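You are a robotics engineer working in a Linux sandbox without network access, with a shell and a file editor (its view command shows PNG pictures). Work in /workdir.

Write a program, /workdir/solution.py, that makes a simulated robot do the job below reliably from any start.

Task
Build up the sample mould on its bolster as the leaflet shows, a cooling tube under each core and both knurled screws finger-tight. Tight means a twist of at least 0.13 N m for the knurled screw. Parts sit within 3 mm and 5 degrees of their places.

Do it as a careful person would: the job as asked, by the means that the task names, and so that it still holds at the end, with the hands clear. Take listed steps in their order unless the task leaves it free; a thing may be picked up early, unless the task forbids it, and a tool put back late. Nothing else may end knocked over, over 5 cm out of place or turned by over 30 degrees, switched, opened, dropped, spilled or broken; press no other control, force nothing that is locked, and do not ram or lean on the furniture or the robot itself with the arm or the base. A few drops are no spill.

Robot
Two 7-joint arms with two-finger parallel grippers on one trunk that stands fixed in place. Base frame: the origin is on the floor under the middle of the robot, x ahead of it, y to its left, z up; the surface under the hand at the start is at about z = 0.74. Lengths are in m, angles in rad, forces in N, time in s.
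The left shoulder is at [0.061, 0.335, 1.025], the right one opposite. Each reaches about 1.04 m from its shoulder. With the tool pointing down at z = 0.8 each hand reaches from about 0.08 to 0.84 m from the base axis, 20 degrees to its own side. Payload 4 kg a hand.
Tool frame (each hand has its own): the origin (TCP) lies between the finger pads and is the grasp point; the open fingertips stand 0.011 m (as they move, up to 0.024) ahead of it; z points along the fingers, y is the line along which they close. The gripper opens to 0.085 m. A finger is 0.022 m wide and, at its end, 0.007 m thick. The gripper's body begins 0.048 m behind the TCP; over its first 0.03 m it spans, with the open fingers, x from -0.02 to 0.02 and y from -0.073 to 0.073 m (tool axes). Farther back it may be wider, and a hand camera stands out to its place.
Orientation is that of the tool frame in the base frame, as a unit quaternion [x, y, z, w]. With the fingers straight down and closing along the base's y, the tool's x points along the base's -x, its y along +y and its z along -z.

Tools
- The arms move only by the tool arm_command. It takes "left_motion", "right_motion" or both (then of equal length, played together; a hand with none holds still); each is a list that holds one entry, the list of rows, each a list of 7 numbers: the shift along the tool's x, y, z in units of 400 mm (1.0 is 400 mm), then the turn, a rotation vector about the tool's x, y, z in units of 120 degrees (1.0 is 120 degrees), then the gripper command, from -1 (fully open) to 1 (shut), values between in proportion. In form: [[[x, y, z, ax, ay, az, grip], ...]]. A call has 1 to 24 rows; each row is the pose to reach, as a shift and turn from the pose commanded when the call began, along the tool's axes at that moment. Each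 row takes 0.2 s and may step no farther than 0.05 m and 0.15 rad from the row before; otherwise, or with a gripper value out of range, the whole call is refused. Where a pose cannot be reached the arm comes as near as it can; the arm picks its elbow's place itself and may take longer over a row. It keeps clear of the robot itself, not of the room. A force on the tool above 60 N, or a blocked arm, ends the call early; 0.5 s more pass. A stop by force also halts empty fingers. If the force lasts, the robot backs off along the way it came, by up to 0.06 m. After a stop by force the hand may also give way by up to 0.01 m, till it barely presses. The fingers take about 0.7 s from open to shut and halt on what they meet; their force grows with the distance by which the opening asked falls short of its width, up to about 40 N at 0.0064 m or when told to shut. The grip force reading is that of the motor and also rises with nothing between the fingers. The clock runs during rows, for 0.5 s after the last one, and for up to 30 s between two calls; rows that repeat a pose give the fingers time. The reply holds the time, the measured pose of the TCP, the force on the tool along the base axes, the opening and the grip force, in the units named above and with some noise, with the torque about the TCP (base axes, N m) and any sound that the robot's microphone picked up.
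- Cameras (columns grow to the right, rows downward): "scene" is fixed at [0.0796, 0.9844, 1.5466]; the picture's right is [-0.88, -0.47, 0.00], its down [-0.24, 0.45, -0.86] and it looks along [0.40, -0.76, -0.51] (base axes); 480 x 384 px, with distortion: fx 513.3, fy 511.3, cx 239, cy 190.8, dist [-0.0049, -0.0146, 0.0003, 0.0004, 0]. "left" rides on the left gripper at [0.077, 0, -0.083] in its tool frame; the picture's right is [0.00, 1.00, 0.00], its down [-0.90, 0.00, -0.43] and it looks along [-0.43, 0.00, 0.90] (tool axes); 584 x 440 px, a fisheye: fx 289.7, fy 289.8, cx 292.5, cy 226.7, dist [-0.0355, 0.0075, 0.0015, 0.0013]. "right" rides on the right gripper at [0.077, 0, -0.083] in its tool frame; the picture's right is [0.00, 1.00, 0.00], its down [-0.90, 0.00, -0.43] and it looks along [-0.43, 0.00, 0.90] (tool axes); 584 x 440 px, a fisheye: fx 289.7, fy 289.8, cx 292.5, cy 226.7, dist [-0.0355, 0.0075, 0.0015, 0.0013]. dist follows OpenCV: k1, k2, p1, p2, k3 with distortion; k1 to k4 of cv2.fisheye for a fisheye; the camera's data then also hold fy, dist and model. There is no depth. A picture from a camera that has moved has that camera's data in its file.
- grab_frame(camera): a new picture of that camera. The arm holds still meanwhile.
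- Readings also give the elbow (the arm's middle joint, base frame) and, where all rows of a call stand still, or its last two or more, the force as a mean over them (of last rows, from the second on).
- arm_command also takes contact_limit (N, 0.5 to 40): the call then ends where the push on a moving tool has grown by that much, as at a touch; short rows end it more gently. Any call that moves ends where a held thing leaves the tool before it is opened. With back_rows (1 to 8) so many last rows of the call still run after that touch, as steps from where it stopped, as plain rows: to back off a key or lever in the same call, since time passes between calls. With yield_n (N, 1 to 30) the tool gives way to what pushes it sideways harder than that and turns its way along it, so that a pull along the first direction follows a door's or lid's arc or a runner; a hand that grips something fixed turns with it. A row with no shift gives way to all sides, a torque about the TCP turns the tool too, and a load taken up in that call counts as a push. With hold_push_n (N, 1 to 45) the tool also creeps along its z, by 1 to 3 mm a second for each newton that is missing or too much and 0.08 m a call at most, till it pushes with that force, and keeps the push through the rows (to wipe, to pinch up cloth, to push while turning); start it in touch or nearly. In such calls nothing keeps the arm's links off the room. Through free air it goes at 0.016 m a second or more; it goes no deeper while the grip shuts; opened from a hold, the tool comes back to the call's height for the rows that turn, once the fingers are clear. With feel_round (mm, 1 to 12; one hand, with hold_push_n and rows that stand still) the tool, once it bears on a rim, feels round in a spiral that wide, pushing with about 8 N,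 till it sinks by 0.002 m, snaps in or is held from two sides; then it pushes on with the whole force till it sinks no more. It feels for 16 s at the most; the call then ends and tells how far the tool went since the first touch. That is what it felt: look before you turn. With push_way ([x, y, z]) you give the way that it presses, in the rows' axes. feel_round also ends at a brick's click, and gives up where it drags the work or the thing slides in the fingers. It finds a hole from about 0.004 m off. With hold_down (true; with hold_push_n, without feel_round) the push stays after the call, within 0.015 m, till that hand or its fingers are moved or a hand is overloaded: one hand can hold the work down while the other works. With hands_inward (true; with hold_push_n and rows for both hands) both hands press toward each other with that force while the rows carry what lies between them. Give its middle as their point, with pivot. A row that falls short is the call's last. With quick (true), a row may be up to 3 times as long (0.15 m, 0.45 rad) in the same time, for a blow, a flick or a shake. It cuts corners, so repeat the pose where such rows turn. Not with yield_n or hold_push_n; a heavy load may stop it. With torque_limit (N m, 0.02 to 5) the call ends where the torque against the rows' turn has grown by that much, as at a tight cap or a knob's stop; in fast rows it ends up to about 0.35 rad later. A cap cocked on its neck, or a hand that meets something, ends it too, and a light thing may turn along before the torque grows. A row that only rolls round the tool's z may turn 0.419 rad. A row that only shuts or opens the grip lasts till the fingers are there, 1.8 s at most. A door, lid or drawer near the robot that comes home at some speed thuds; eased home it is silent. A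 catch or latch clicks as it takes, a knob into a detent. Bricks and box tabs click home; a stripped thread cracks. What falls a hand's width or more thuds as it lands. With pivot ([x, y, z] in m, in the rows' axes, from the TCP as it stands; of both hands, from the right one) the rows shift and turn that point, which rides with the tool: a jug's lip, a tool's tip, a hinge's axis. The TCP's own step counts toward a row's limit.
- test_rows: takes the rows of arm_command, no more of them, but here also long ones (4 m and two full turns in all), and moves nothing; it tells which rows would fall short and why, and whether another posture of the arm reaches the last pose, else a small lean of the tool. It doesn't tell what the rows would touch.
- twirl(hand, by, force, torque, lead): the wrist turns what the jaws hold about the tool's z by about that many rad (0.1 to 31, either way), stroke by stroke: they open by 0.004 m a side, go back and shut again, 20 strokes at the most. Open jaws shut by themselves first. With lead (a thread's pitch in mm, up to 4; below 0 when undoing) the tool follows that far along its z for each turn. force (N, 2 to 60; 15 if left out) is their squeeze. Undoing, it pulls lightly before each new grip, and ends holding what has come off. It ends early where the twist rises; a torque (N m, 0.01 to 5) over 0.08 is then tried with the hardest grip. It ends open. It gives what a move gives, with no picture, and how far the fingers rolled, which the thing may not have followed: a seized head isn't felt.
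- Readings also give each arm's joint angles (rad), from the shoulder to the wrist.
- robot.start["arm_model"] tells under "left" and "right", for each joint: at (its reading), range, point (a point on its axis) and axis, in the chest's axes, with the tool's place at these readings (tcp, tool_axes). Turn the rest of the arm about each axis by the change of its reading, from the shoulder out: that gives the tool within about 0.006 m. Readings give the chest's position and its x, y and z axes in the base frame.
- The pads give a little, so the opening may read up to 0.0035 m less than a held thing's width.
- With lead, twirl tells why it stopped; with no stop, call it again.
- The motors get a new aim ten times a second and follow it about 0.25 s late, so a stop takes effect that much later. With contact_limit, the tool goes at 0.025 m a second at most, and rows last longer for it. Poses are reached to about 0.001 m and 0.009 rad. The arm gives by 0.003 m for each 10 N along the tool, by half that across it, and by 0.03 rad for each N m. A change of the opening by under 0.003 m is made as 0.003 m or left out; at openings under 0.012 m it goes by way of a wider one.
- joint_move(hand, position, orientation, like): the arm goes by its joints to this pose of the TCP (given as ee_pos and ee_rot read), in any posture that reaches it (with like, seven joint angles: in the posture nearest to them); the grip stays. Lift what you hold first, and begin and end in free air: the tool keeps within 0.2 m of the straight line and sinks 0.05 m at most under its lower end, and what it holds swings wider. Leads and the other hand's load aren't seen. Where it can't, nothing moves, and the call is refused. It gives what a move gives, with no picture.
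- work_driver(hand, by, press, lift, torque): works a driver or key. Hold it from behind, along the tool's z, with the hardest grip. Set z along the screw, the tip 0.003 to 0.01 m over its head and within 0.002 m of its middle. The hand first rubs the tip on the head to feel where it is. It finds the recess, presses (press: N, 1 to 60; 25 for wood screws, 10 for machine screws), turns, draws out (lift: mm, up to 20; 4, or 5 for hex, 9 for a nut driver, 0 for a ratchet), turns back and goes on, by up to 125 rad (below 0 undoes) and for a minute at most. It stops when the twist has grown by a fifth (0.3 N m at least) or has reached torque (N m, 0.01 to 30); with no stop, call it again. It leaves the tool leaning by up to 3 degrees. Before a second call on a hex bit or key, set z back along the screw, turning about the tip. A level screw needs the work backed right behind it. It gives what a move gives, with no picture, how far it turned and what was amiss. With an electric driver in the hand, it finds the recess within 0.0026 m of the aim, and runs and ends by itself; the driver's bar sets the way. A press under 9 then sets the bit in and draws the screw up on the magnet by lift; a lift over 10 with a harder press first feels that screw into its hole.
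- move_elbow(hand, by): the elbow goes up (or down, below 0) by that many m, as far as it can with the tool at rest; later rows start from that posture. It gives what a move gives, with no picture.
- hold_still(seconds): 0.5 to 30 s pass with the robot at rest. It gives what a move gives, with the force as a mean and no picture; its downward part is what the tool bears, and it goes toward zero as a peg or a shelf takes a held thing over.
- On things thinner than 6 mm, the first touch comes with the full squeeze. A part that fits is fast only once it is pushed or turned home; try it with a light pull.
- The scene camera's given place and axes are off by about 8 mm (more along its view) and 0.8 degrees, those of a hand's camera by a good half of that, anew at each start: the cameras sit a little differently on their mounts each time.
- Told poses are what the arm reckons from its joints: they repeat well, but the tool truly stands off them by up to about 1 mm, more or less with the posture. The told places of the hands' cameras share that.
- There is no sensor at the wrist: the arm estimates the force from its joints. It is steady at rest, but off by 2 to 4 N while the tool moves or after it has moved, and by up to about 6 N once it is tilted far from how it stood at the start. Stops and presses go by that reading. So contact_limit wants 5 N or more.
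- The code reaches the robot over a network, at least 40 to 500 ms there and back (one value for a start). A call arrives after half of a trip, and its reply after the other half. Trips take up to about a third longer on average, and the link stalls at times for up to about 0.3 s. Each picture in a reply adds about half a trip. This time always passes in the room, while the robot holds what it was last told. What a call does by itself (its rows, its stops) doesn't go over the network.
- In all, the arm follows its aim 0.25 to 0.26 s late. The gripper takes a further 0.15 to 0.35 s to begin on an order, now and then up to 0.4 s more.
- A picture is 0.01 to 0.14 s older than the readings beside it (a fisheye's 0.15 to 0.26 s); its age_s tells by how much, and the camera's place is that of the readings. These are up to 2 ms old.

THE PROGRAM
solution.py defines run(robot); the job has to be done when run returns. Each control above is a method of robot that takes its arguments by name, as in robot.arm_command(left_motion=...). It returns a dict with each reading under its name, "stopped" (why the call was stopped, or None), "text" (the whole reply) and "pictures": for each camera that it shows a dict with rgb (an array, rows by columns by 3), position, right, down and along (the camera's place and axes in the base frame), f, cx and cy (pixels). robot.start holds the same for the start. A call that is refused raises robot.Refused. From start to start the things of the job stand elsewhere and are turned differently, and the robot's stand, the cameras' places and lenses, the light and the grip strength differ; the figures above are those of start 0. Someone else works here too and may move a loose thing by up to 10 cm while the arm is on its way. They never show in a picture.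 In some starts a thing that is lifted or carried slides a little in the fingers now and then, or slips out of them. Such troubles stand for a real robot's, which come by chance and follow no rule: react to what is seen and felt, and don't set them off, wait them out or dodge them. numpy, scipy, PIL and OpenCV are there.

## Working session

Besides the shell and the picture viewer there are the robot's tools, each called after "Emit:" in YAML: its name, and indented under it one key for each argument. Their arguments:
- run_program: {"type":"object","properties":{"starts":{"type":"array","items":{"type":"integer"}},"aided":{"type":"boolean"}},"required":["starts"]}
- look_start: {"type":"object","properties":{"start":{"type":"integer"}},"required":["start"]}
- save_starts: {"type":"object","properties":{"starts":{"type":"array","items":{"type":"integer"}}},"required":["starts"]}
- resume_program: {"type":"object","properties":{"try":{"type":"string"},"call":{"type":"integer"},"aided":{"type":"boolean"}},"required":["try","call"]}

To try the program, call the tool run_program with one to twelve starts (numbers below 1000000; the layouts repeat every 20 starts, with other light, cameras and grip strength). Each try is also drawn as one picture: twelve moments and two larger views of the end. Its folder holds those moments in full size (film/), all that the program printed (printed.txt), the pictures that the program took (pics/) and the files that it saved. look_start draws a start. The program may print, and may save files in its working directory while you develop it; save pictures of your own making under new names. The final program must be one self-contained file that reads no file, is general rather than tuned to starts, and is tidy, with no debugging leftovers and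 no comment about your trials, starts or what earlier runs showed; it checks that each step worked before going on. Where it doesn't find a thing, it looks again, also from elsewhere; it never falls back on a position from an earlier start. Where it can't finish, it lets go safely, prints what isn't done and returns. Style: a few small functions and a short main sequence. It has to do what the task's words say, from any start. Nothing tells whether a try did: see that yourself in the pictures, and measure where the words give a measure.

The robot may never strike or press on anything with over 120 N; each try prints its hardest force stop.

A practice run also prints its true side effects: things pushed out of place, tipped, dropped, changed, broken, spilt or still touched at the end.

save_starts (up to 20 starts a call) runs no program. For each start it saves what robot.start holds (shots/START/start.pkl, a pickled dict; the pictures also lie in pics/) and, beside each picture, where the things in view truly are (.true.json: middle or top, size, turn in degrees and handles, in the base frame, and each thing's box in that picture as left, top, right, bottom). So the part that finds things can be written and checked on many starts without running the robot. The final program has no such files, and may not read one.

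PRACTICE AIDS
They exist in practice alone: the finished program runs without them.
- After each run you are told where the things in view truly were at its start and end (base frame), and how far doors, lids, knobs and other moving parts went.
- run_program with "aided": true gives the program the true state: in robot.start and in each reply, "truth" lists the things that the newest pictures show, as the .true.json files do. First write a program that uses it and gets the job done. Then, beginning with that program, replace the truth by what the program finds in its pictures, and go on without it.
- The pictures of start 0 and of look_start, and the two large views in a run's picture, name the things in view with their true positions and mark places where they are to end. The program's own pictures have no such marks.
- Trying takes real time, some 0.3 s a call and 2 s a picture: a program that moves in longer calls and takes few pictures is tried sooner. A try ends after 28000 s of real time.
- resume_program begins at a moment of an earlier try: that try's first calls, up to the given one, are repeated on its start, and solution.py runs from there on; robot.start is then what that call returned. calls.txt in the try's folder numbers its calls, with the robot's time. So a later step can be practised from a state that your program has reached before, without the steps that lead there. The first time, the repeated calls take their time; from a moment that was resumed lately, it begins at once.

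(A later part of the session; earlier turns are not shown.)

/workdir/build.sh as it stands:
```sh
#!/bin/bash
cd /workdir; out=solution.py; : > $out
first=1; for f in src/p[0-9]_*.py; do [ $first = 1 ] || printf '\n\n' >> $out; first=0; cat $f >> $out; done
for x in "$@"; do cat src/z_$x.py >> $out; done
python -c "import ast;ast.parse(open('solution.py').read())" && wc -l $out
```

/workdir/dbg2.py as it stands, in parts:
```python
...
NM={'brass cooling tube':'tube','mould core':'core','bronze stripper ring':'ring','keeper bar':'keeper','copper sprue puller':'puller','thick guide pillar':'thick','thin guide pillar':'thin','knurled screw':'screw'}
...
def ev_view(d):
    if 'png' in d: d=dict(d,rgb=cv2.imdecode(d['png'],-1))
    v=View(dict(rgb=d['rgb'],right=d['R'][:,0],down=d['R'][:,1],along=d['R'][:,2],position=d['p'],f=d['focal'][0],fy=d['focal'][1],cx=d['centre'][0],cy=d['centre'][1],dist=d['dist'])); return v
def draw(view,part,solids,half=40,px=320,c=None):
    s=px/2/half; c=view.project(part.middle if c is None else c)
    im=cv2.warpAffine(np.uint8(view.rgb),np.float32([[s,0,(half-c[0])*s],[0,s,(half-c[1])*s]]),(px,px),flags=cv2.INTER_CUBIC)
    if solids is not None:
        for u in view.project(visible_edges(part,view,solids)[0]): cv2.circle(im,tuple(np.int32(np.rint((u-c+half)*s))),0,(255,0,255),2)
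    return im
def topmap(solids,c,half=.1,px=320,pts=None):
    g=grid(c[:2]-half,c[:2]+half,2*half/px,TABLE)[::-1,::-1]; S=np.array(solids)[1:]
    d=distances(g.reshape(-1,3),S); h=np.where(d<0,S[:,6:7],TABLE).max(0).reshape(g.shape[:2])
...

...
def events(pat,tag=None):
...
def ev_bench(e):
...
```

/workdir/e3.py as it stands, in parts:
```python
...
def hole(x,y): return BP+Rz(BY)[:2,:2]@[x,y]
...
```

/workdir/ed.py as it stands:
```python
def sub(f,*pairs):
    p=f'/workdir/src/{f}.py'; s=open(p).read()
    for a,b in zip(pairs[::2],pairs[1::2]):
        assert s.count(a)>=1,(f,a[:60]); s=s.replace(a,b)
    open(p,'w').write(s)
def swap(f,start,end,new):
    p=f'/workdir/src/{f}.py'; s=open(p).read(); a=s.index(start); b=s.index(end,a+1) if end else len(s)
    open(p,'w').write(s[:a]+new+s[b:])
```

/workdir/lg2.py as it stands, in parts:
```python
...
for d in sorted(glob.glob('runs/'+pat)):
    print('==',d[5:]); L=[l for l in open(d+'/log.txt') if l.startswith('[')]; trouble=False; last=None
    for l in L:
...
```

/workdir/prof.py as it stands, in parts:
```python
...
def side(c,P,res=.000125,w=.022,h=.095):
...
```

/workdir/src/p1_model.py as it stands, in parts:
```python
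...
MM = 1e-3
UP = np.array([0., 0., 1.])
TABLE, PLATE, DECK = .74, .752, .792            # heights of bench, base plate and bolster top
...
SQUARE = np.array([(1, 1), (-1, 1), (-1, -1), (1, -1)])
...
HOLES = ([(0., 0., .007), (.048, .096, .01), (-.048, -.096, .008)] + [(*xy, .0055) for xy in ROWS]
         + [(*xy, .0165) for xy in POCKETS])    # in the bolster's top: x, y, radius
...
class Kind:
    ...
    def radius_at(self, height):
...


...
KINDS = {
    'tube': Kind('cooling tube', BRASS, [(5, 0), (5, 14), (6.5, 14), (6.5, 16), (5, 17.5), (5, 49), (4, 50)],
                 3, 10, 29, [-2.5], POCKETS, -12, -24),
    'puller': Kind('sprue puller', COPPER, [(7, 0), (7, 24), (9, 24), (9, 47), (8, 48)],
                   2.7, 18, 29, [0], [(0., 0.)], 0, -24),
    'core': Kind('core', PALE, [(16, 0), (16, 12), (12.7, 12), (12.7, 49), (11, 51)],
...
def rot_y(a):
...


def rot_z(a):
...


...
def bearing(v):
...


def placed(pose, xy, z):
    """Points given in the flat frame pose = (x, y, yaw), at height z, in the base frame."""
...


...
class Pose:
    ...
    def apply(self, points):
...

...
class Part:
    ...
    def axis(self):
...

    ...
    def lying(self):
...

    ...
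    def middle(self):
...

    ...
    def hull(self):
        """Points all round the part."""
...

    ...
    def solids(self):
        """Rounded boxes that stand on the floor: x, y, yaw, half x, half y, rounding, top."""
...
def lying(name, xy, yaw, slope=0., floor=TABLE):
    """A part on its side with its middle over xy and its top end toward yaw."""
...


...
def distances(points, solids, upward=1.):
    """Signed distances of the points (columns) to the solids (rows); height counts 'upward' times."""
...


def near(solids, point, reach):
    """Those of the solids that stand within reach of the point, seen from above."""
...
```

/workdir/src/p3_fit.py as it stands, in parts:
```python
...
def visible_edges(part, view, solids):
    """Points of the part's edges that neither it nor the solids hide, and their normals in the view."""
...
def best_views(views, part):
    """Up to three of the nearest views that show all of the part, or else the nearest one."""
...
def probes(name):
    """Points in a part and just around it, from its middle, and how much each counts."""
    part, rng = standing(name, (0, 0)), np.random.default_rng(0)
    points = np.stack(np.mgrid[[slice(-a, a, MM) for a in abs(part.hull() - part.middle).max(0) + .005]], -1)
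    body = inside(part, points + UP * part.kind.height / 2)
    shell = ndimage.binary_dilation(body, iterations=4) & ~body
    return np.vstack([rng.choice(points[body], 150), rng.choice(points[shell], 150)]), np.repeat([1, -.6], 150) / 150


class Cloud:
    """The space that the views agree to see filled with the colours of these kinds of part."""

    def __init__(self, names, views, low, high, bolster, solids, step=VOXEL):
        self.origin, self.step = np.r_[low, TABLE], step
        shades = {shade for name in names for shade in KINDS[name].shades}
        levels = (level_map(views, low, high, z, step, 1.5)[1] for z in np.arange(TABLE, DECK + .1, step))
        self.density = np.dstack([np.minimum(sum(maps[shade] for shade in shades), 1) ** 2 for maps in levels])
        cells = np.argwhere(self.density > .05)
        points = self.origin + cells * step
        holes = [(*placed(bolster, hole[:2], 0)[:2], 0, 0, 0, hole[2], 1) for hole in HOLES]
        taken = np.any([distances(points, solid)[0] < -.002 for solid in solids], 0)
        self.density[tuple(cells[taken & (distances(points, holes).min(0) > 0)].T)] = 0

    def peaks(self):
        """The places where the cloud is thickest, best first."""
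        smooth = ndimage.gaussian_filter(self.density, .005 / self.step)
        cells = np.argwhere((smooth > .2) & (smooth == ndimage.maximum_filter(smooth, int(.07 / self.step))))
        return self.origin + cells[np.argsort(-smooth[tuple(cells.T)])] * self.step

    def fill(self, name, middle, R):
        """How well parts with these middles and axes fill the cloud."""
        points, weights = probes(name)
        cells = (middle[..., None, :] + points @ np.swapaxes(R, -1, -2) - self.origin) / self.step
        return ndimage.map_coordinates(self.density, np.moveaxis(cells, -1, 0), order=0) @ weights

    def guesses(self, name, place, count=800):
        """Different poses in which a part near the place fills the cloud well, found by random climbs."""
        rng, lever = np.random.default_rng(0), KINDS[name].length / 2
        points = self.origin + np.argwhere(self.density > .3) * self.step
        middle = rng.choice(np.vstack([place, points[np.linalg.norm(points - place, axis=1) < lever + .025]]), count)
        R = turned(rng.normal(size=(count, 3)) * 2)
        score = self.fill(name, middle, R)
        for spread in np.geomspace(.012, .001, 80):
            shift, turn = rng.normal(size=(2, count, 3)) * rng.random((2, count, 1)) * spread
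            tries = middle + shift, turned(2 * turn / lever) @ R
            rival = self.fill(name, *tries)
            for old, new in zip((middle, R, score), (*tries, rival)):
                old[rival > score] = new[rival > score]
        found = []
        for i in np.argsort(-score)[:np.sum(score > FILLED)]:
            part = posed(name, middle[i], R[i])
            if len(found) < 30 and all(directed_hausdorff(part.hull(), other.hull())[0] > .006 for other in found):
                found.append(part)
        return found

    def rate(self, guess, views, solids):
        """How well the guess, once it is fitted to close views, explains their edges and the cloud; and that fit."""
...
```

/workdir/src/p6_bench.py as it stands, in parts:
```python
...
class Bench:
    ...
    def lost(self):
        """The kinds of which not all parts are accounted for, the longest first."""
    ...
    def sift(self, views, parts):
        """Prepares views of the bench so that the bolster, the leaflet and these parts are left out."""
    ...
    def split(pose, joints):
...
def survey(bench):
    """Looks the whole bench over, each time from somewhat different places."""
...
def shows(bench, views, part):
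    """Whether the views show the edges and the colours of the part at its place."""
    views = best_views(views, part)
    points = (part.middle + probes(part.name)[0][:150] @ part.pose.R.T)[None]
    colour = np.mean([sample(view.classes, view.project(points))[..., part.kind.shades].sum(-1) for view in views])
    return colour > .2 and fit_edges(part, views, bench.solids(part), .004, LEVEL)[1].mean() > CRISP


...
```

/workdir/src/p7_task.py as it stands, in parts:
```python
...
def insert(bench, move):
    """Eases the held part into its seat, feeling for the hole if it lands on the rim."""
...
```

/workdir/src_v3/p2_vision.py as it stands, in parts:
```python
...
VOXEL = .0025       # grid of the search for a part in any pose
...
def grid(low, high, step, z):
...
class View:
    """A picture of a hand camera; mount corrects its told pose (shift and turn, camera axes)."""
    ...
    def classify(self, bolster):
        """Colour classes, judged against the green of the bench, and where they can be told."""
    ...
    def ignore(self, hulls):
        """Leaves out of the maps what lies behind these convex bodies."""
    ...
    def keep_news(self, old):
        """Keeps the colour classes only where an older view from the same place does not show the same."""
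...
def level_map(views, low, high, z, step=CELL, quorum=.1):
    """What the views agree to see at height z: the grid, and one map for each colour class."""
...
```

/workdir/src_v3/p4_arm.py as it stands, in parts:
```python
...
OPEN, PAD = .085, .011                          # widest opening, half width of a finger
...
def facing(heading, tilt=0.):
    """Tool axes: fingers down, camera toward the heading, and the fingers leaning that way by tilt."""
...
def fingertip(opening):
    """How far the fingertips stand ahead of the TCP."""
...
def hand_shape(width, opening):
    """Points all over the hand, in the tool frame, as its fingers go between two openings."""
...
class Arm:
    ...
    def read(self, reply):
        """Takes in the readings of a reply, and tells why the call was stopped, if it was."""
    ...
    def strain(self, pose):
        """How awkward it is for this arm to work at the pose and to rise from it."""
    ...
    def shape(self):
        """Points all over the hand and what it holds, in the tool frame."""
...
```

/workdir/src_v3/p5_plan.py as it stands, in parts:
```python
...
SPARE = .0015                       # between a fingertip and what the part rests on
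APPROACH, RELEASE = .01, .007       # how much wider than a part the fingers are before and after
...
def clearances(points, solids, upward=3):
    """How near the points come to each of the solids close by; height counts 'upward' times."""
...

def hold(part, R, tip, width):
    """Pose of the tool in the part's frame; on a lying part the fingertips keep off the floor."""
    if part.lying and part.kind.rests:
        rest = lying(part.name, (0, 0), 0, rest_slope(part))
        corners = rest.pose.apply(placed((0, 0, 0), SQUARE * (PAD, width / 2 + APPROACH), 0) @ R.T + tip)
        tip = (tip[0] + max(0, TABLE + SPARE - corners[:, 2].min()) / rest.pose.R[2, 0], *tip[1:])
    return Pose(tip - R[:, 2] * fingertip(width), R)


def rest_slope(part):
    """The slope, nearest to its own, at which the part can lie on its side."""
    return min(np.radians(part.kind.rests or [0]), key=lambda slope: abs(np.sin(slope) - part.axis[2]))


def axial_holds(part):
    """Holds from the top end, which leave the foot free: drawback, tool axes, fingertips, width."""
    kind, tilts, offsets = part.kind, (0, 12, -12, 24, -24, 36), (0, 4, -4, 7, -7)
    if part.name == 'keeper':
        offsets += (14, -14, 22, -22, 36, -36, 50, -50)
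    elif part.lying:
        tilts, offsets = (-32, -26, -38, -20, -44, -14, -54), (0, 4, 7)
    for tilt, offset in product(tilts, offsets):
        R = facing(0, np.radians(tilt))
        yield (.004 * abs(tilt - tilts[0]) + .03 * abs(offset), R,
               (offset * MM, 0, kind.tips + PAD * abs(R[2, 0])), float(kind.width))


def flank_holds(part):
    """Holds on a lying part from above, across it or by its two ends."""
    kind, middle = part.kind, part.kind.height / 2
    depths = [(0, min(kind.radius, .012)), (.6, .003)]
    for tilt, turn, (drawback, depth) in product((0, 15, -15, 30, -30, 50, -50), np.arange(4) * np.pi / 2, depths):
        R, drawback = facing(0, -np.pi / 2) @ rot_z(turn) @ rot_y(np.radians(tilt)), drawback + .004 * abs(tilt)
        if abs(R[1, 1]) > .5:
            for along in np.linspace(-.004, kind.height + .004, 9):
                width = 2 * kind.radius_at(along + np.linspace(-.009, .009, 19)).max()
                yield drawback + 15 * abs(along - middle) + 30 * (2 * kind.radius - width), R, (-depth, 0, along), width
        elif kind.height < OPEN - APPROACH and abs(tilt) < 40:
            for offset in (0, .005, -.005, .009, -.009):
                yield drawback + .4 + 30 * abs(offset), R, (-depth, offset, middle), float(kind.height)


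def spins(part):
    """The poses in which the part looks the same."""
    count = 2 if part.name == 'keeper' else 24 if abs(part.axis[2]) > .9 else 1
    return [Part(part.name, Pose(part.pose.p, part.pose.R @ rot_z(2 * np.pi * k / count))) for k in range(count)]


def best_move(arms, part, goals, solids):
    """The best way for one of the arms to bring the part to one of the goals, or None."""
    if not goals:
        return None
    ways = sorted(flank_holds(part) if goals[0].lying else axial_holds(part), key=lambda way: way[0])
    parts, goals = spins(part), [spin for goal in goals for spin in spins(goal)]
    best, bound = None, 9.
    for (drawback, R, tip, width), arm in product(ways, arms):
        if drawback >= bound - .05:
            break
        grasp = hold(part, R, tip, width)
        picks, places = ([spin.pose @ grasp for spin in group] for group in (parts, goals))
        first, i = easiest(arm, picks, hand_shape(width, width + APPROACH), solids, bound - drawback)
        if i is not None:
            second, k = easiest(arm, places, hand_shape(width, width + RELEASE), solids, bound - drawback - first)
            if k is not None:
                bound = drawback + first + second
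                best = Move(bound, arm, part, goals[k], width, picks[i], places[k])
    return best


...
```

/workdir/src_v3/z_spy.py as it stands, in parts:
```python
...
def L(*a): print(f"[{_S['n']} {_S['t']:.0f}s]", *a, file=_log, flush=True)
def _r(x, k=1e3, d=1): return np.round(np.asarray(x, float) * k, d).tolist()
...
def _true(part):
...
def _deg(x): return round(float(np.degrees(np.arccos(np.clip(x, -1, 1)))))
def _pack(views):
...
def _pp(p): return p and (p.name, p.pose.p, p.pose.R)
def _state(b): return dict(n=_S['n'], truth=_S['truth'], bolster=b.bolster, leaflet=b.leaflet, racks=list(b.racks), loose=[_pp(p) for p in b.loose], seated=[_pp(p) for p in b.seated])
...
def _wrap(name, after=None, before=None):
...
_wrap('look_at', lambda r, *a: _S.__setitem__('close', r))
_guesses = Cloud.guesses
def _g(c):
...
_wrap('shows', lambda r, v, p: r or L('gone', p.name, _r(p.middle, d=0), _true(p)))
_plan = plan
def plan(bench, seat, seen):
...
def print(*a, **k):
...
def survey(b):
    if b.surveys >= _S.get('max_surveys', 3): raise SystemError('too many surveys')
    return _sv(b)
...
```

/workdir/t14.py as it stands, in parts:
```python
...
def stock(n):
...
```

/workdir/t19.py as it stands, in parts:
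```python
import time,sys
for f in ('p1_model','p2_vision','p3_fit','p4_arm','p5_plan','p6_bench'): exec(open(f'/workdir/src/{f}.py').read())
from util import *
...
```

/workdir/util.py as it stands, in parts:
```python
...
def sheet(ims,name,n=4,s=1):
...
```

View /workdir/v/look.png

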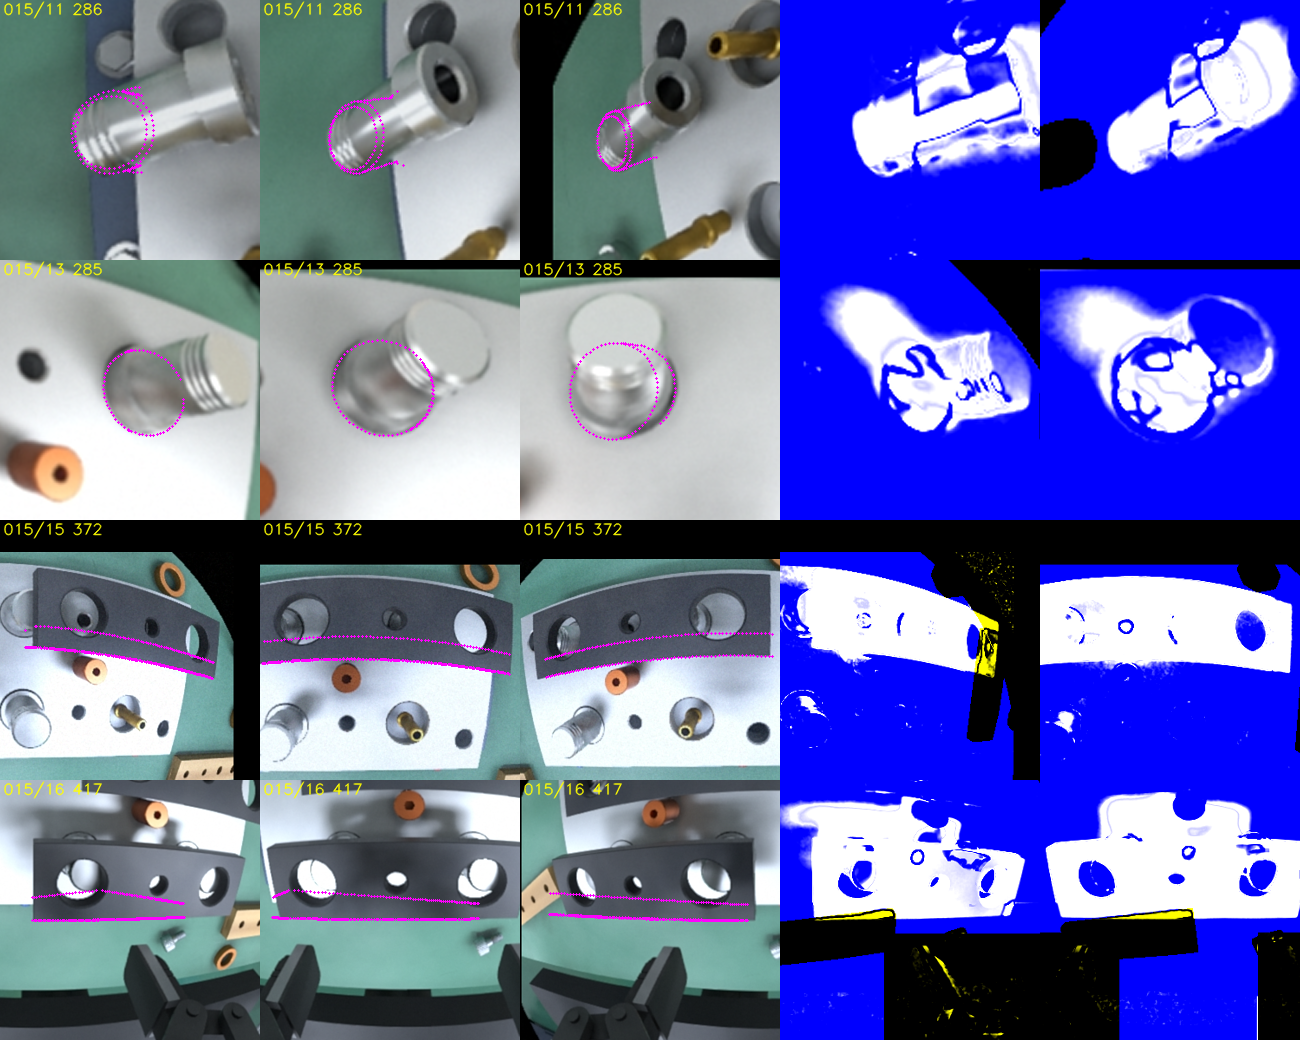

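```bash
cd /workdir && cat > u16.py <<'E'
exec(open('dbg2.py').read())
for e in events('015*','deck'):
    if 'name' not in e or f"{e['run'][4:]}:{e['n']}" not in sys.argv: continue
    B=ev_bench(e); name=e['name']; B.lost=lambda:[name]
    V=[ev_view(d).classify(B.bolster).keep_news(ev_view(b).classify(B.bolster)).ignore(p.hull() for p in B.loose) for d,b in zip(e['views'],e['before'])]; lo,hi=B.bolster[:2]-(.15,.19),B.bolster[:2]+(.15,.19)
    place=Cloud(B.lost(),V,lo,hi,B.bolster,B.solids(),1.6*VOXEL).peaks()[0]
    close=[ev_view(d).classify(B.bolster) for d in e['views']]; S=B.solids()
    old=[np.array(t['centre']) for t in e['truth0'] if NM.get(t['name'])==name]
    ts=[t for t in e['truth'] if NM.get(t['name'])==name and min([np.linalg.norm(o-t['centre']) for o in old],default=1)>.004 and np.linalg.norm(t['centre'][:2]-B.bolster[:2])<.22]
    err=lambda p:round(min(np.linalg.norm(p.middle-t['centre'])*1e3 for t in ts))
    for W in (V+B.sift(close,B.loose+B.seated),V):
        r=KINDS[name].length+.04; C=Cloud([name],W,place[:2]-r,place[:2]+r,B.bolster,S); G=C.guesses(name,place)
        R=sorted([(*C.rate(g,close,S),g) for g in G],key=lambda x:-x[0])
        print(e['run'],name,len(G),'best err',min(err(g) for g in G))
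        for m,p,g in R[:3]: print('    merit %.0f'%m,'err',err(p),err(g),'fill %.2f'%C.fill(name,p.middle,p.pose.R),'lean %.0f'%np.degrees(np.arccos(min(1,p.axis[2]))),[len(visible_edges(p,v,S)[0]) for v in close])
E
export OMP_NUM_THREADS=1 OPENBLAS_NUM_THREADS=1; python u16.py 11:286 13:285 15:372 16:417
```

```text
015/11 core 30 best err 15
    merit 52 err 26 20 fill 0.49 lean 13 [179, 155, 137]
    merit 52 err 22 16 fill 0.48 lean 19 [218, 166, 153]
    merit 52 err 26 23 fill 0.46 lean 15 [191, 164, 142]
015/11 core 30 best err 14
    merit 51 err 21 17 fill 0.47 lean 21 [232, 164, 152]
    merit 50 err 25 21 fill 0.46 lean 13 [178, 152, 137]
    merit 50 err 26 27 fill 0.47 lean 13 [179, 152, 135]
015/13 core 30 best err 10
    merit 20 err 38 24 fill 0.42 lean 157 [72, 100, 106]
    merit 17 err 33 15 fill 0.38 lean 176 [117, 111, 108]
    merit 16 err 41 22 fill 0.40 lean 164 [68, 77, 84]
015/13 core 30 best err 10
    merit 20 err 38 24 fill 0.42 lean 157 [72, 100, 106]
    merit 17 err 33 15 fill 0.38 lean 176 [117, 111, 108]
    merit 16 err 41 22 fill 0.40 lean 164 [68, 77, 84]
015/15 keeper 30 best err 8
    merit 231 err 28 30 fill 0.59 lean 88 [411, 403, 148]
    merit 199 err 17 20 fill 0.53 lean 88 [421, 403, 192]
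    merit 195 err 22 25 fill 0.52 lean 88 [426, 403, 150]
015/15 keeper 30 best err 9
    merit 210 err 3 9 fill 0.50 lean 5 [429, 471, 461]
    merit 195 err 55 54 fill 0.48 lean 72 [403, 173, 319]
    merit 188 err 24 23 fill 0.45 lean 72 [326, 426, 373]
015/16 keeper 30 best err 18
    merit 187 err 32 30 fill 0.47 lean 59 [426, 426, 404]
    merit 160 err 65 64 fill 0.52 lean 59 [412, 418, 418]
    merit 160 err 66 66 fill 0.45 lean 59 [426, 426, 426]
015/16 keeper 30 best err 18
    merit 162 err 65 69 fill 0.44 lean 59 [418, 419, 419]
    merit 102 err 72 72 fill 0.49 lean 60 [187, 189, 333]
    merit 91 err 46 43 fill 0.37 lean 60 [192, 192, 426]
```

```bash
cd /workdir && ls runs | head -40 | tr '\n' ' '; echo; for d in runs/01[2-4]_*; do grep -H -B3 -E "left the tool|width" $d/log.txt | grep -E "PICK|left the tool|    width" | sed -e 's/runs\///; s/\/log.txt//' | cut -c1-150; done | head -90
```

```text
002_start0 003_start0 004_start0 005_start0 005_start1 005_start2 005_start20 005_start3 005_start4 005_start40 005_start5 006_start0 006_start1 007_start0 007_start1 007_start2 007_start3 007_start4 007_start5 007_start6 007_start7 007_start8 007_start9 008_start10 008_start11 008_start12 008_start13 008_start14 008_start15 008_start16 008_start17 008_start18 008_start19 009_start2 010_start19 010_start6 011_start6 012_start12 012_start19 013_start0 
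013_start0-[346 724s] PICK keeper right cost 0.59 at [644.2, -344.4, 765.4] tilt 12.0 head -6.0 -> [656.4, -143.9, 817.4] 12.0 90.0
013_start0:[351 739s]     arm_command r {} [643.4, -345.5, 837.5] F [0.6, 2.0, -2.0] w 0.0 | stopped in row 5 (right hand): the held thing left the to
013_start2-[398 720s] PICK screw left cost 0.43 at [450.6, -113.6, 767.9] tilt 15.0 head -1.0 -> [599.9, 123.1, 769.8] 0.0 2.0
013_start2:[405 744s]     joint_move l {} [505.8, -54.3, 875.3] F [3.2, 4.0, 0.9] w 0.0 | stopped (left hand): the held thing left the tool; the comma
013_start2:[405 744s] PRINT Trying again: stopped (left hand): the held thing left the tool; the commanded pose is now the measured one
013_start2-[496 897s] PICK thin right cost 0.00 at [539.5, -415.9, 814.4] tilt 0.0 head -15.0 -> [639.9, -356.9, 814.4] 0.0 0.0
013_start2:[502 910s]     joint_move r {} [603.9, -381.7, 925.0] F [-0.3, 0.0, -2.4] w 0.0 | stopped (right hand): the held thing left the tool; the c
013_start2:[502 910s] PRINT Trying again: stopped (right hand): the held thing left the tool; the commanded pose is now the measured one
013_start3-[212 344s] PICK puller right cost 0.02 at [435.4, -444.3, 793.4] tilt 0.0 head -15.0 -> [621.0, -69.1, 821.4] 0.0 30.0
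013_start3:[218 358s]     joint_move r {} [621.8, -85.5, 900.8] F [-2.0, 0.9, -0.6] w 0.0 | stopped (right hand): the held thing left the tool; the co
013_start3:[218 358s] PRINT Trying again: stopped (right hand): the held thing left the tool; the commanded pose is now the measured one
013_start4-[139 277s] PICK tube right cost 0.07 at [442.0, 104.9, 789.3] tilt 0.0 head 45.0 -> [556.7, -114.7, 821.5] 0.0 30.0
013_start4:[144 289s]     arm_command r {} [442.6, 104.2, 881.1] F [-2.6, 0.0, -0.2] w 0.0 | stopped in row 6 (right hand): the held thing left the to
013_start6-[401 700s] PICK keeper left cost 0.60 at [581.6, 457.5, 765.4] tilt 12.0 head 14.0 -> [556.2, 54.1, 817.4] 12.0 -90.0
013_start6:[406 713s]     arm_command l {} [581.3, 456.6, 834.3] F [-1.0, 0.2, -0.7] w 0.0225 | stopped in row 4 (left hand): the held thing left the 
013_start6-[524 937s] PICK screw right cost 0.33 at [673.3, -197.0, 767.2] tilt 56.0 head 97.0 -> [556.2, 12.2, 833.5] 32.0 -90.0
013_start6:[529 952s]     arm_command r {} [674.0, -196.9, 835.8] F [-2.5, -3.4, 0.1] w 0.0 | stopped in row 4 (right hand): the held thing left the t
013_start8-[338 575s] PICK keeper left cost 0.62 at [554.2, 528.2, 765.4] tilt 12.0 head -56.0 -> [605.4, 56.3, 817.4] 12.0 -90.0
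013_start8:[344 591s]     joint_move l {} [619.1, 52.1, 899.6] F [5.0, -1.0, 13.3] w 0.0 | stopped (left hand): the held thing left the tool; the comm
013_start8:[344 591s] PRINT Trying again: stopped (left hand): the held thing left the tool; the commanded pose is now the measured one
013_start8-[435 748s] PICK keeper right cost 0.82 at [759.9, -415.9, 765.4] tilt 12.0 head -103.0 -> [533.4, 5.4, 817.4] 12.0 90.0
013_start8:[441 768s]     joint_move r {} [586.5, -41.5, 892.1] F [0.6, -1.5, 1.8] w 0.0152 | stopped (right hand): the held thing left the tool; the 
013_start8:[441 768s] PRINT Trying again: stopped (right hand): the held thing left the tool; the commanded pose is now the measured one
013_start9-[319 614s] PICK core left cost 0.14 at [689.2, 219.8, 788.8] tilt 12.0 head -15.0 -> [532.4, -160.8, 828.8] 12.0 -60.0
013_start9:[324 626s]     arm_command l {} [688.8, 219.5, 862.6] F [0.9, 0.0, -0.8] w 0.0 | stopped in row 5 (left hand): the held thing left the tool
014_start0-[118 264s] PICK tube right cost 0.05 at [493.6, -2.5, 793.5] tilt 0 head 30.0 -> [656.4, -72.5, 821.5] 0 30.0 w 10.0
014_start0:[123 276s]     arm_command r {} [493.9, -2.0, 882.8] F [-0.5, 0.7, 1.0] w 0.0 | stopped in row 6 (right hand): the held thing left the tool
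014_start0:[123 276s]     width 0.0
014_start0-[450 1015s] PICK core right cost 0.13 at [577.0, 121.1, 788.8] tilt 12 head 60.0 -> [651.6, -165.8, 828.8] 12 15.0 w 25.5
014_start0:[455 1028s]     arm_command r {} [578.1, 120.6, 863.1] F [1.3, 2.8, 0.7] w 0.0 | stopped in row 5 (right hand): the held thing left the too
014_start0:[455 1028s]     width 0.0
014_start2-[311 596s] PICK core left cost 0.15 at [682.2, 68.6, 788.8] tilt 12 head -30.0 -> [532.5, -161.3, 828.8] 12 -60.0 w 25.5
014_start2:[315 608s]     width 0.0
014_start2-[412 787s] PICK keeper right cost 0.20 at [589.8, -321.8, 763.6] tilt 0 head 16.0 -> [607.0, -119.6, 843.6] 0 90.0 w 44.0
014_start2:[417 799s]     arm_command r {} [590.0, -321.2, 847.3] F [0.0, -0.4, -1.2] w 0.0328 | stopped in row 5 (right hand): the held thing left th
014_start2:[417 799s]     width 0.0328
014_start3-[236 411s] PICK core left cost 0.12 at [695.6, 252.8, 788.8] tilt 12 head 0.0 -> [653.6, -19.6, 828.8] 12 -45.0 w 25.5
014_start3:[241 424s]     arm_command l {} [696.3, 253.0, 895.3] F [0.8, 0.0, 0.1] w 0.0 | stopped in row 6 (left hand): the held thing left the tool;
014_start3:[241 424s]     width 0.0
014_start6-[390 773s] PICK screw right cost 0.32 at [672.3, -197.8, 766.7] tilt 58 head 94.0 -> [556.2, 11.9, 833.5] 32 -90.0 w 20.0
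014_start6:[396 798s]     arm_command r {} [612.5, -87.9, 885.0] F [-0.4, -3.0, 0.7] w 0.0 | stopped in row 24 (right hand): the held thing left the t
014_start6:[396 798s] PRINT Setback: stopped in row 24 (right hand): the held thing left the tool; the commanded pose is now the measured one
014_start6-[660 1636s] PICK thick right cost 0.10 at [485.2, -478.8, 816.1] tilt 12 head -45.0 -> [565.9, 120.3, 844.1] 12 60.0 w 20.0
014_start6:[666 1652s]     arm_command r {} [526.2, -178.3, 925.6] F [-1.0, -3.5, 0.3] w 0.0 | stopped in row 17 (right hand): the held thing left the
014_start6:[666 1652s] PRINT Setback: stopped in row 17 (right hand): the held thing left the tool; the commanded pose is now the measured one
014_start8-[352 641s] PICK keeper right cost 0.45 at [754.2, -440.6, 763.6] tilt 0 head 77.0 -> [533.5, 30.9, 843.6] 0 90.0 w 44.0
014_start8:[361 669s]     width 0.0253
014_start9-[419 1005s] PICK screw right cost 0.62 at [571.1, -585.9, 771.0] tilt 29 head 110.0 -> [520.0, -119.1, 832.1] 44 180.0 w 20.0
014_start9:[426 1032s]     arm_command r {} [537.3, -280.5, 890.5] F [0.3, 0.1, -1.0] w 0.0 | stopped in row 23 (right hand): the held thing left the 
014_start9:[426 1032s] PRINT Setback: stopped in row 23 (right hand): the held thing left the tool; the commanded pose is now the measured one
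014_start9-[535 1358s] PICK ring right cost 0.36 at [702.4, -521.4, 764.1] tilt 0 head -15.0 -> [606.9, -73.1, 828.1] 0 45.0 w 40.0
014_start9:[541 1378s]     arm_command r {} [647.1, -260.6, 873.7] F [1.1, -0.2, 0.3] w 0.0 | stopped in row 15 (right hand): the held thing left the 
014_start9:[541 1378s] PRINT Setback: stopped in row 15 (right hand): the held thing left the tool; the commanded pose is now the measured one
```

```bash
cd /workdir && cat > /tmp/e.py <<'E'
import sys; sys.path.insert(0,'/workdir')
from ed import *
sub('p3_fit','''    """Points in a part and just around it, from its middle, and how much each counts."""''','''    """Points in a part, and points just around it, from its middle."""''',
"    return np.vstack([rng.choice(points[body], 150), rng.choice(points[shell], 150)]), np.repeat([1, -.6], 150) / 150\n",
"    return rng.choice(points[body], 150), rng.choice(points[shell], 150)\n")
swap('p3_fit','    def __init__(self, names','    def peaks(','''    def __init__(self, names, views, low, high, bolster, solids, step=VOXEL):
        self.origin, self.step = np.r_[low, TABLE - step], step
        shades = {shade for name in names for shade in KINDS[name].shades}
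        heights, points = np.arange(TABLE - step, DECK + .1, step), grid(low, high, step, 0)
        levels = (level_map(views, low, high, z, step, 1.5)[1] for z in heights)
        density = np.dstack([np.minimum(sum(maps[shade] for shade in shades), 1) ** 2 for maps in levels])
        holes = [(*placed(bolster, hole[:2], 0)[:2], 0, 0, 0, hole[2], 1) for hole in HOLES]
        floor = np.max([solid[6] * (distances(points.reshape(-1, 3), solid)[0] < -MM) for solid in solids], 0)
        floor[distances(points.reshape(-1, 3), holes).min(0) < MM] = TABLE
        taken = heights < floor.reshape(*points.shape[:2], 1) - .002
        self.density, self.worth = np.where(taken, 0, density), np.where(taken, -2, density)

''')
swap('p3_fit','        points, weights = probes(name)','    def guesses(','''        def mean(volume, points):
            cells = (middle[..., None, :] + points @ np.swapaxes(R, -1, -2) - self.origin) / self.step
            return ndimage.map_coordinates(volume, np.moveaxis(cells, -1, 0), order=0, mode='nearest').mean(-1)

        body, shell = probes(name)
        return mean(self.worth, body) - .6 * mean(self.density, shell)

''')
sub('p3_fit','''fill the cloud."""
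        def mean''','''fill the cloud and keep out of the solids."""
        def mean''')
sub('p6_bench','probes(part.name)[0][:150]','probes(part.name)[0]')
E
python /tmp/e.py; export OMP_NUM_THREADS=1 OPENBLAS_NUM_THREADS=1; python u16.py 11:286 13:285 15:372 16:417
```

```text
015/11 core 30 best err 14
    merit 44 err 26 23 fill 0.42 lean 14 [182, 158, 140]
    merit 42 err 26 26 fill 0.40 lean 13 [179, 157, 138]
    merit 42 err 28 38 fill 0.40 lean 14 [185, 161, 141]
015/11 core 30 best err 14
    merit 49 err 29 36 fill 0.44 lean 16 [209, 169, 146]
    merit 45 err 27 23 fill 0.40 lean 15 [187, 164, 142]
    merit 44 err 26 31 fill 0.42 lean 13 [179, 156, 136]
015/13 core 30 best err 5
    merit 38 err 1 5 fill 0.34 lean 15 [235, 252, 246]
    merit 37 err 1 5 fill 0.32 lean 15 [234, 251, 245]
    merit 21 err 33 15 fill 0.41 lean 171 [116, 105, 114]
015/13 core 30 best err 5
    merit 38 err 1 5 fill 0.34 lean 15 [235, 252, 246]
    merit 37 err 1 5 fill 0.32 lean 15 [234, 251, 245]
    merit 21 err 33 15 fill 0.41 lean 171 [116, 105, 114]
015/15 keeper 30 best err 5
    merit 265 err 3 5 fill 0.49 lean 1 [372, 411, 419]
    merit 264 err 3 8 fill 0.49 lean 0 [370, 407, 412]
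    merit 211 err 3 18 fill 0.49 lean 4 [360, 406, 410]
015/15 keeper 30 best err 4
    merit 259 err 3 4 fill 0.48 lean 0 [372, 409, 411]
    merit 259 err 3 10 fill 0.48 lean 0 [371, 408, 414]
    merit 259 err 2 6 fill 0.48 lean 0 [370, 408, 414]
015/16 keeper 30 best err 3
    merit 284 err 2 3 fill 0.49 lean 1 [487, 470, 484]
    merit 212 err 47 45 fill 0.49 lean 59 [426, 403, 426]
    merit 155 err 64 63 fill 0.51 lean 59 [192, 415, 415]
015/16 keeper 30 best err 9
    merit 263 err 2 13 fill 0.51 lean 2 [471, 457, 483]
    merit 143 err 2 9 fill 0.47 lean 29 [395, 389, 406]
    merit 115 err 24 22 fill 0.45 lean 60 [403, 192, 426]
```

```bash
cd /workdir && cat t14.py && cat > /tmp/e.py <<'E'
import sys; sys.path.insert(0,'/workdir')
from ed import *
swap('p5_plan','def hold(','def rest_slope(','''def hold(part, R, tip):
    """Pose of the tool in the part's frame, and the width that it pinches; None if the pads miss the axis."""
    kind = part.kind
    if part.name in ('keeper', 'ring') and not part.lying:
        return Pose(tip - R[:, 2] * fingertip(kind.width), R), float(kind.width)
    if part.lying and kind.rests:
        rest = lying(part.name, (0, 0), 0, rest_slope(part))
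        span = kind.height * abs(R[2, 1]) / 2 + kind.radius * abs(R[1, 1]) + APPROACH
        corners = rest.pose.apply(placed((0, 0, 0), SQUARE * (PAD, span), 0) @ R.T + tip)
        tip = (tip[0] + max(0, TABLE + SPARE - corners[:, 2].min()) / rest.pose.R[2, 0], *tip[1:])
    h, a = np.mgrid[0:kind.height:101j, 0:2 * np.pi:17j]
    skin = np.stack([np.cos(a), np.sin(a), 0 * a], -1) * kind.radius_at(h)[..., None]
    x, y, z = np.moveaxis((np.array([0 * skin, skin]) + h[..., None] * UP - tip) @ R, -1, 0)
    axis, pinched = (abs(x) < PAD - MM) & (z < -MM) & (z > -.035)
    if axis.mean() * kind.height > .003:
        width = round(float(np.ptp(y[1][pinched])), 4)
        return Pose(tip - R[:, 2] * fingertip(width), R), width


''')
E
echo
```

```text
exec(open('dbg2.py').read()); exec(open('src/p7_task.py').read())
def inspect(b,a,p,h): return [],Part(p.name,p.pose)
Bench.shows_stranger=lambda *a:False
def stock(n):
    B=new_bench(n); B.bolster,B.leaflet,B.racks,L=pickle.load(open(f'/tmp/stock{n}.pkl','rb')); B.loose=[Part(k,Pose(p,R)) for k,p,R in L]; return B
def dry(B):
    out=[]
    for name,kind in KINDS.items():
        for goal in B.free_seats(name):
            for tr in range(5):
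                try: m=next_move(B,goal)
                except (Trouble,RecursionError): out.append(f'{name}:NONE{[(p.middle[:2]-B.bolster[:2]).round(3).tolist() for p in B.loose if p.name==name]}'); break
                B.loose.remove(m.part); tl=np.degrees(np.arccos(-m.pick.R[2,2]))
                g=clearances(m.pick.apply(hand_shape(m.width,m.width+APPROACH)),B.solids()).min()*1e3
                off=abs(m.part.pose.inverse().apply(m.pick.p+m.pick.R[:,2]*fingertip(m.width))[0])*1e3
                if g<2.5 or not m.seats or (name=='keeper' and off>8): out.append(f'{m.part.name}{"" if m.seats else ">"} c{m.cost:.1f} t{tl:.0f} g{g:.1f} w{m.width*1e3:.0f}'+(f' o{off:.0f}' if name=='keeper' else ''))
                if m.seats: B.seated.append(goal); break
                B.loose.append(m.goal)
    return out
if __name__=='__main__':
  for n in map(int,sys.argv[1:]):
    t0=time.time(); o=dry(stock(n)); print(n,round(time.time()-t0),' | '.join(o))
```

```bash
cd /workdir && cat > /tmp/e.py <<'E'
import sys; sys.path.insert(0,'/workdir')
from ed import *
swap('p5_plan','def hold(','def spins(','''def rest_slope(part):
    """The slope, nearest to its own, at which the part can lie on its side."""
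    return min(np.radians(part.kind.rests or [0]), key=lambda slope: abs(np.sin(slope) - part.axis[2]))


def pinch(kind, R, tip):
    """The width between pads that end at the tip, in the frame of a round part; 0 if they miss its axis."""
    height, angle = np.mgrid[0:kind.height:101j, 0:2 * np.pi:17j]
    skin = np.dstack([np.cos(angle), np.sin(angle), 0 * angle]) * kind.radius_at(height)[..., None]
    x, y, z = np.moveaxis((np.array([0 * skin, skin]) + height[..., None] * UP - tip) @ R, -1, 0)
    axis, pinched = (abs(x) < PAD - MM / 2) & (z < -MM / 2) & (z > -.035)
    return round(float(np.ptp(y[1][pinched])), 4) if axis.mean() * kind.height > .003 else 0


def hold(part, R, tip):
    """Pose of the tool in the part's frame, and the width that it grips; the fingertips keep off the floor."""
    kind, width = part.kind, float(part.kind.width)
    if part.lying and kind.rests:
        rest = lying(part.name, (0, 0), 0, rest_slope(part))
        corners = rest.pose.apply(placed((0, 0, 0), SQUARE * (PAD, kind.height / 2 + APPROACH), 0) @ R.T + tip)
        tip = (tip[0] + max(0, TABLE + SPARE - corners[:, 2].min()) / rest.pose.R[2, 0], *tip[1:])
        width = pinch(kind, R, tip)
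    return Pose(tip - R[:, 2] * fingertip(width), R), width


def axial_holds(part):
    """Holds from the top end, which leave the foot free, each with its drawback."""
    kind, tilts, offsets = part.kind, (0, 12, -12, 24, -24, 36), (0, 4, -4, 7, -7)
    if part.name == 'keeper':
        offsets += (14, -14, 22, -22, 36, -36, 50, -50)
    elif part.lying:
        tilts, offsets = (-32, -26, -38, -20, -44, -14, -54), (0, 4, 7)
    for tilt, offset in product(tilts, offsets):
        R = facing(0, np.radians(tilt))
        tip = offset * MM, 0, kind.tips + PAD * abs(R[2, 0])
        yield .004 * abs(tilt - tilts[0]) + .03 * abs(offset), *hold(part, R, tip)


def flank_holds(part):
    """Holds on a lying part from above, across it or by its two ends, each with its drawback."""
    kind, middle = part.kind, part.kind.height / 2
    depths = [(0, min(kind.radius, .012)), (.6, .003)]
    for tilt, turn, (drawback, depth) in product((0, 15, -15, 30, -30, 50, -50), np.arange(4) * np.pi / 2, depths):
        R, drawback = facing(0, -np.pi / 2) @ rot_z(turn) @ rot_y(np.radians(tilt)), drawback + .004 * abs(tilt)
        if abs(R[1, 1]) > .5:
            for along in np.linspace(-.004, kind.height + .004, 9):
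                grasp, width = hold(part, R, (-depth, 0, along))
                yield drawback + 15 * abs(along - middle) + 30 * (2 * kind.radius - width), grasp, width
        elif kind.height < OPEN - APPROACH and abs(tilt) < 40:
            for offset in (0, .005, -.005, .009, -.009):
                yield drawback + .4 + 30 * abs(offset), *hold(part, R, (-depth, offset, middle))


''')
sub('p5_plan',"    ways = sorted(flank_holds(part) if goals[0].lying else axial_holds(part), key=lambda way: way[0])\n",
"    holds = flank_holds(part) if goals[0].lying else axial_holds(part)\n    ways = sorted((way for way in holds if way[2]), key=lambda way: way[0])\n",
"    for (drawback, R, tip, width), arm in product(ways, arms):","    for (drawback, grasp, width), arm in product(ways, arms):",
"        grasp = hold(part, R, tip, width)\n","")
sub('p5_plan',"    holds = flank_holds(part) if goals[0].lying else axial_holds(part)\n    ways = sorted((way for way in holds if way[2]), key=lambda way: way[0])\n",
"    ways = flank_holds(part) if goals[0].lying else axial_holds(part)\n    ways = sorted((way for way in ways if way[2]), key=lambda way: way[0])\n")
E
python /tmp/e.py; export OMP_NUM_THREADS=1 OPENBLAS_NUM_THREADS=1; cat > u17.py <<'E'
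exec(open('dbg2.py').read())
for name in ('tube','puller','core','screw','thick'):
  for sl in KINDS[name].rests:
    p=lying(name,(.5,0),0,np.radians(sl))
    print(name,sl,'axial',[round(w*1e3,1) for d,g,w in axial_holds(p)])
    f=[w for d,g,w in flank_holds(p)]; import collections; print('    flank',sorted(collections.Counter(round(w*1e3) for w in f).items()))
E
python u17.py; ls /tmp/stock*.pkl | wc -l; (python t14.py 0 1 2 3 4 5 6 7 8 9 > /tmp/a.txt & python t14.py 10 11 12 13 14 15 16 17 18 19 > /tmp/b.txt; wait); cat /tmp/a.txt /tmp/b.txt
```

```text
tube -2.5 axial [10.0, 10.0, 10.0, 10.0, 10.0, 10.0, 10.0, 10.0, 0.0, 10.0, 10.0, 10.0, 10.0, 10.0, 0.0, 10.0, 10.0, 10.0, 10.0, 10.0, 0.0]
    flank [(0, 92), (10, 136), (11, 4), (12, 8), (13, 68), (50, 44)]
puller 0 axial [18.0, 18.0, 18.0, 18.0, 18.0, 18.0, 18.0, 18.0, 0.0, 18.0, 18.0, 18.0, 18.0, 18.0, 0.0, 18.0, 18.0, 18.0, 18.0, 18.0, 0.0]
    flank [(0, 40), (14, 68), (17, 12), (18, 148), (48, 84)]
core -5 axial [25.4, 25.4, 25.4, 25.4, 25.4, 25.4, 25.4, 25.4, 0.0, 25.4, 25.4, 25.4, 25.4, 25.4, 0.0, 25.4, 25.4, 25.4, 25.4, 25.4, 0.0]
    flank [(0, 30), (25, 122), (30, 6), (32, 110), (51, 84)]
screw 0 axial [20.0, 20.0, 20.0, 20.0, 20.0, 20.0, 20.0, 20.0, 0.0, 20.0, 20.0, 20.0, 20.0, 0.0, 0.0, 20.0, 20.0, 20.0, 20.0, 0.0, 0.0]
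    flank [(0, 40), (10, 62), (14, 10), (18, 8), (20, 148), (32, 84)]
screw 17 axial [20.0, 20.0, 20.0, 20.0, 20.0, 20.0, 20.0, 20.0, 0.0, 20.0, 20.0, 20.0, 20.0, 0.0, 0.0, 20.0, 20.0, 20.0, 20.0, 0.0, 0.0]
    flank [(0, 154), (10, 40), (14, 4), (18, 16), (20, 138)]
thick -3 axial [20.0, 20.0, 20.0, 20.0, 20.0, 20.0, 20.0, 20.0, 0.0, 20.0, 20.0, 20.0, 20.0, 20.0, 0.0, 20.0, 20.0, 20.0, 20.0, 20.0, 0.0]
    flank [(0, 14), (17, 2), (18, 12), (19, 2), (20, 148), (24, 18), (26, 56)]
20
0 48 thin> c0.0 t0 g26.1 w16
1 34 screw> c0.4 t0 g4.5 w20 | screw> c0.8 tnan g4.5 w32
2 23 screw> c0.4 t0 g4.5 w20 | screw> c0.4 t0 g4.5 w20 | screw c0.9 t64 g1.7 w20
3 35 
4 21 screw> c0.8 t0 g2.6 w20
5 42 screw> c0.4 t0 g4.5 w20
6 40 
7 23 keeper c0.7 t12 g1.6 w44 o0 | screw> c0.3 t0 g4.5 w20 | screw> c0.4 t0 g4.5 w20
8 27 screw> c0.4 tnan g4.5 w20
9 15 screw> c0.4 t0 g4.5 w20
10 22 screw> c0.5 t0 g4.5 w20
11 18 screw> c0.4 t0 g4.5 w20
12 12 
13 27 screw> c0.5 t0 g4.5 w20
14 15 
15 22 screw> c0.7 t15 g3.9 w20
16 24 tube> c0.2 t58 g7.2 w10 | keeper c1.1 t36 g1.1 w44 o0 | screw> c0.4 tnan g4.5 w20
17 18 screw> c1.1 t15 g4.5 w10
18 37 screw> c0.6 t0 g4.5 w20 | screw:NONE[[0.081, -0.136]]
19 21 /workdir/t14.py:13: RuntimeWarning: invalid value encountered in arccos
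  B.loose.remove(m.part); tl=np.degrees(np.arccos(-m.pick.R[2,2]))
/workdir/t14.py:13: RuntimeWarning: invalid value encountered in arccos
  B.loose.remove(m.part); tl=np.degrees(np.arccos(-m.pick.R[2,2]))
```

```bash
cd /workdir && export OMP_NUM_THREADS=1 OPENBLAS_NUM_THREADS=1; cat > u18.py <<'E'
src=open('t14.py').read().split("if __name__")[0]; exec(src)
B=stock(18); s=min([p for p in B.loose if p.name=='screw'],key=lambda p:np.linalg.norm(p.middle[:2]-B.bolster[:2]))
print(B.bolster,s.middle,s.axis,B.leaflet)
B.loose=[p for p in B.loose if p.name in('screw','ring','thick','thin')]
ims=[topmap(B.solids(),s.middle,.08,400)]
cal=pickle.load(open('cal.pkl','rb')); V=[View(x['pic'],cal[18,x['hand']][:6]) for x in util.survey(18) if x['tag']=='survey']
ims+=[draw(v,s,B.solids(s),60,400) for v in best_views(V,s)[:2]]
sheet(ims,'look',3)
S=B.solids(s); out=[]
for d,g,w in flank_holds(s):
    if w:
        pose=s.pose@g; gap=clearances(pose.apply(hand_shape(w,w+APPROACH)),near(S,s.middle,.4)).min()
        out.append((round(gap*1e3,1),round(d,2),w,round(np.degrees(np.arccos(min(1,-pose.R[2,2])))),round(np.degrees(bearing(pose.R[:,0]))),[round(a.strain(pose),2) for a in B.arms]))
for o in sorted(out,reverse=True)[:12]: print(o)
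E
python u18.py
```

```text
[ 0.51980285 -0.0701948   0.00089986] [ 0.60109642 -0.20577808  0.75      ] [7.88057015e-01 6.15602258e-01 6.12323400e-17] [ 0.71885763 -0.12974009  0.10471976]
(np.float64(-0.8), 1.33, 0.032, 15, 128, [inf, np.float64(0.08)])
(np.float64(-0.8), 1.33, 0.032, 15, -52, [inf, np.float64(0.01)])
(np.float64(-0.8), 0.73, 0.032, 15, 128, [inf, np.float64(0.08)])
(np.float64(-0.8), 0.73, 0.032, 15, -52, [inf, np.float64(0.01)])
(np.float64(-1.1), 1.27, 0.032, 0, 128, [inf, np.float64(0.06)])
(np.float64(-1.1), 1.27, 0.032, 0, -52, [inf, np.float64(0.02)])
(np.float64(-1.1), 0.67, 0.032, 0, 128, [inf, np.float64(0.06)])
(np.float64(-1.1), 0.67, 0.032, 0, -52, [inf, np.float64(0.02)])
(np.float64(-2.2), 1.33, 0.032, 15, 128, [inf, np.float64(0.04)])
(np.float64(-2.2), 1.33, 0.032, 15, -52, [np.float64(0.11), np.float64(0.04)])
(np.float64(-2.2), 0.73, 0.032, 15, 128, [inf, np.float64(0.04)])
(np.float64(-2.2), 0.73, 0.032, 15, -52, [np.float64(0.11), np.float64(0.04)])
```

View /workdir/v/look.png

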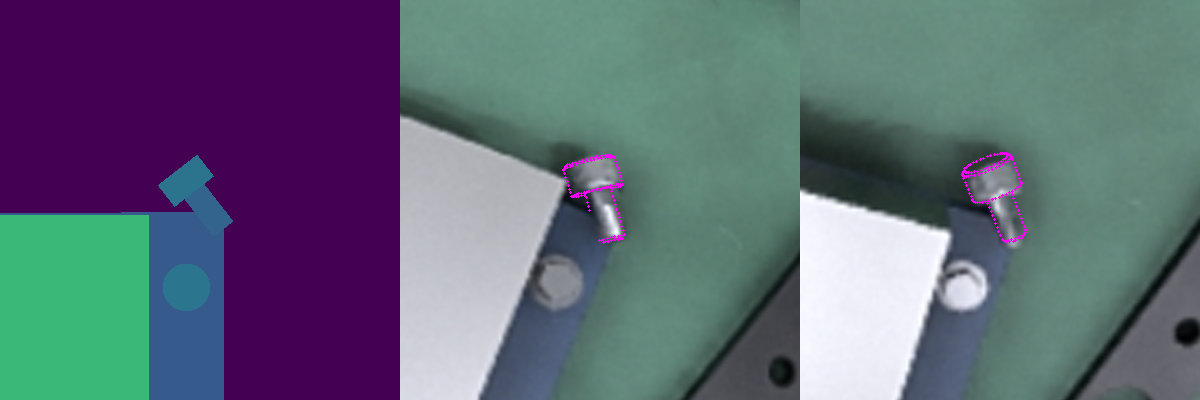

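```bash
cd /workdir && cat > /tmp/e.py <<'E'
import sys; sys.path.insert(0,'/workdir')
from ed import *
swap('z_spy','_guesses = Cloud.guesses','_plan = plan','''_wrap('recognise', lambda r, *a: _S.__setitem__('rec', r))
_peaks = Cloud.peaks
def _pk(c):
    r = _peaks(c); L('peaks', _r(r[:5], d=0)); return r
Cloud.peaks = _pk
def _stray(r, bench, views, place):
    m = _S['rec']; where = 'deck' if len(views) < 6 else 'bench'
    L('stray', where, _S['lost'], '->', bench.lost(), *((m[0].name, 'at', _r(m[0].middle, d=0), 'lean', _deg(m[0].axis[2]), round(m[1], 2), _true(m[0])) if m[0] else ()), 'cpu', round(_S['cpu']))
    _ev.append(dict(_S['state'], truth=_S['truth'], tag='stray', where=where, place=place, found=_pp(m[0]), views=_pack(views), before=_pack(_S['olds']) if where == 'deck' else None, close=_pack(_S['close'] or [])))
_wrap('examine', _stray, lambda b, *a: _S.update(state=_state(b), olds=b.top_views, close=None, fits=[], lost=b.lost()))
_wrap('shows', lambda r, b, v, p: r or L('gone', p.name, _r(p.middle, d=0), _true(p)))
''')
sub('z_spy',"_S.get('max_surveys', 3)","_S.get('max_surveys', 4)")
E
python /tmp/e.py && ./build.sh spy
```

```text
1593 solution.py
```

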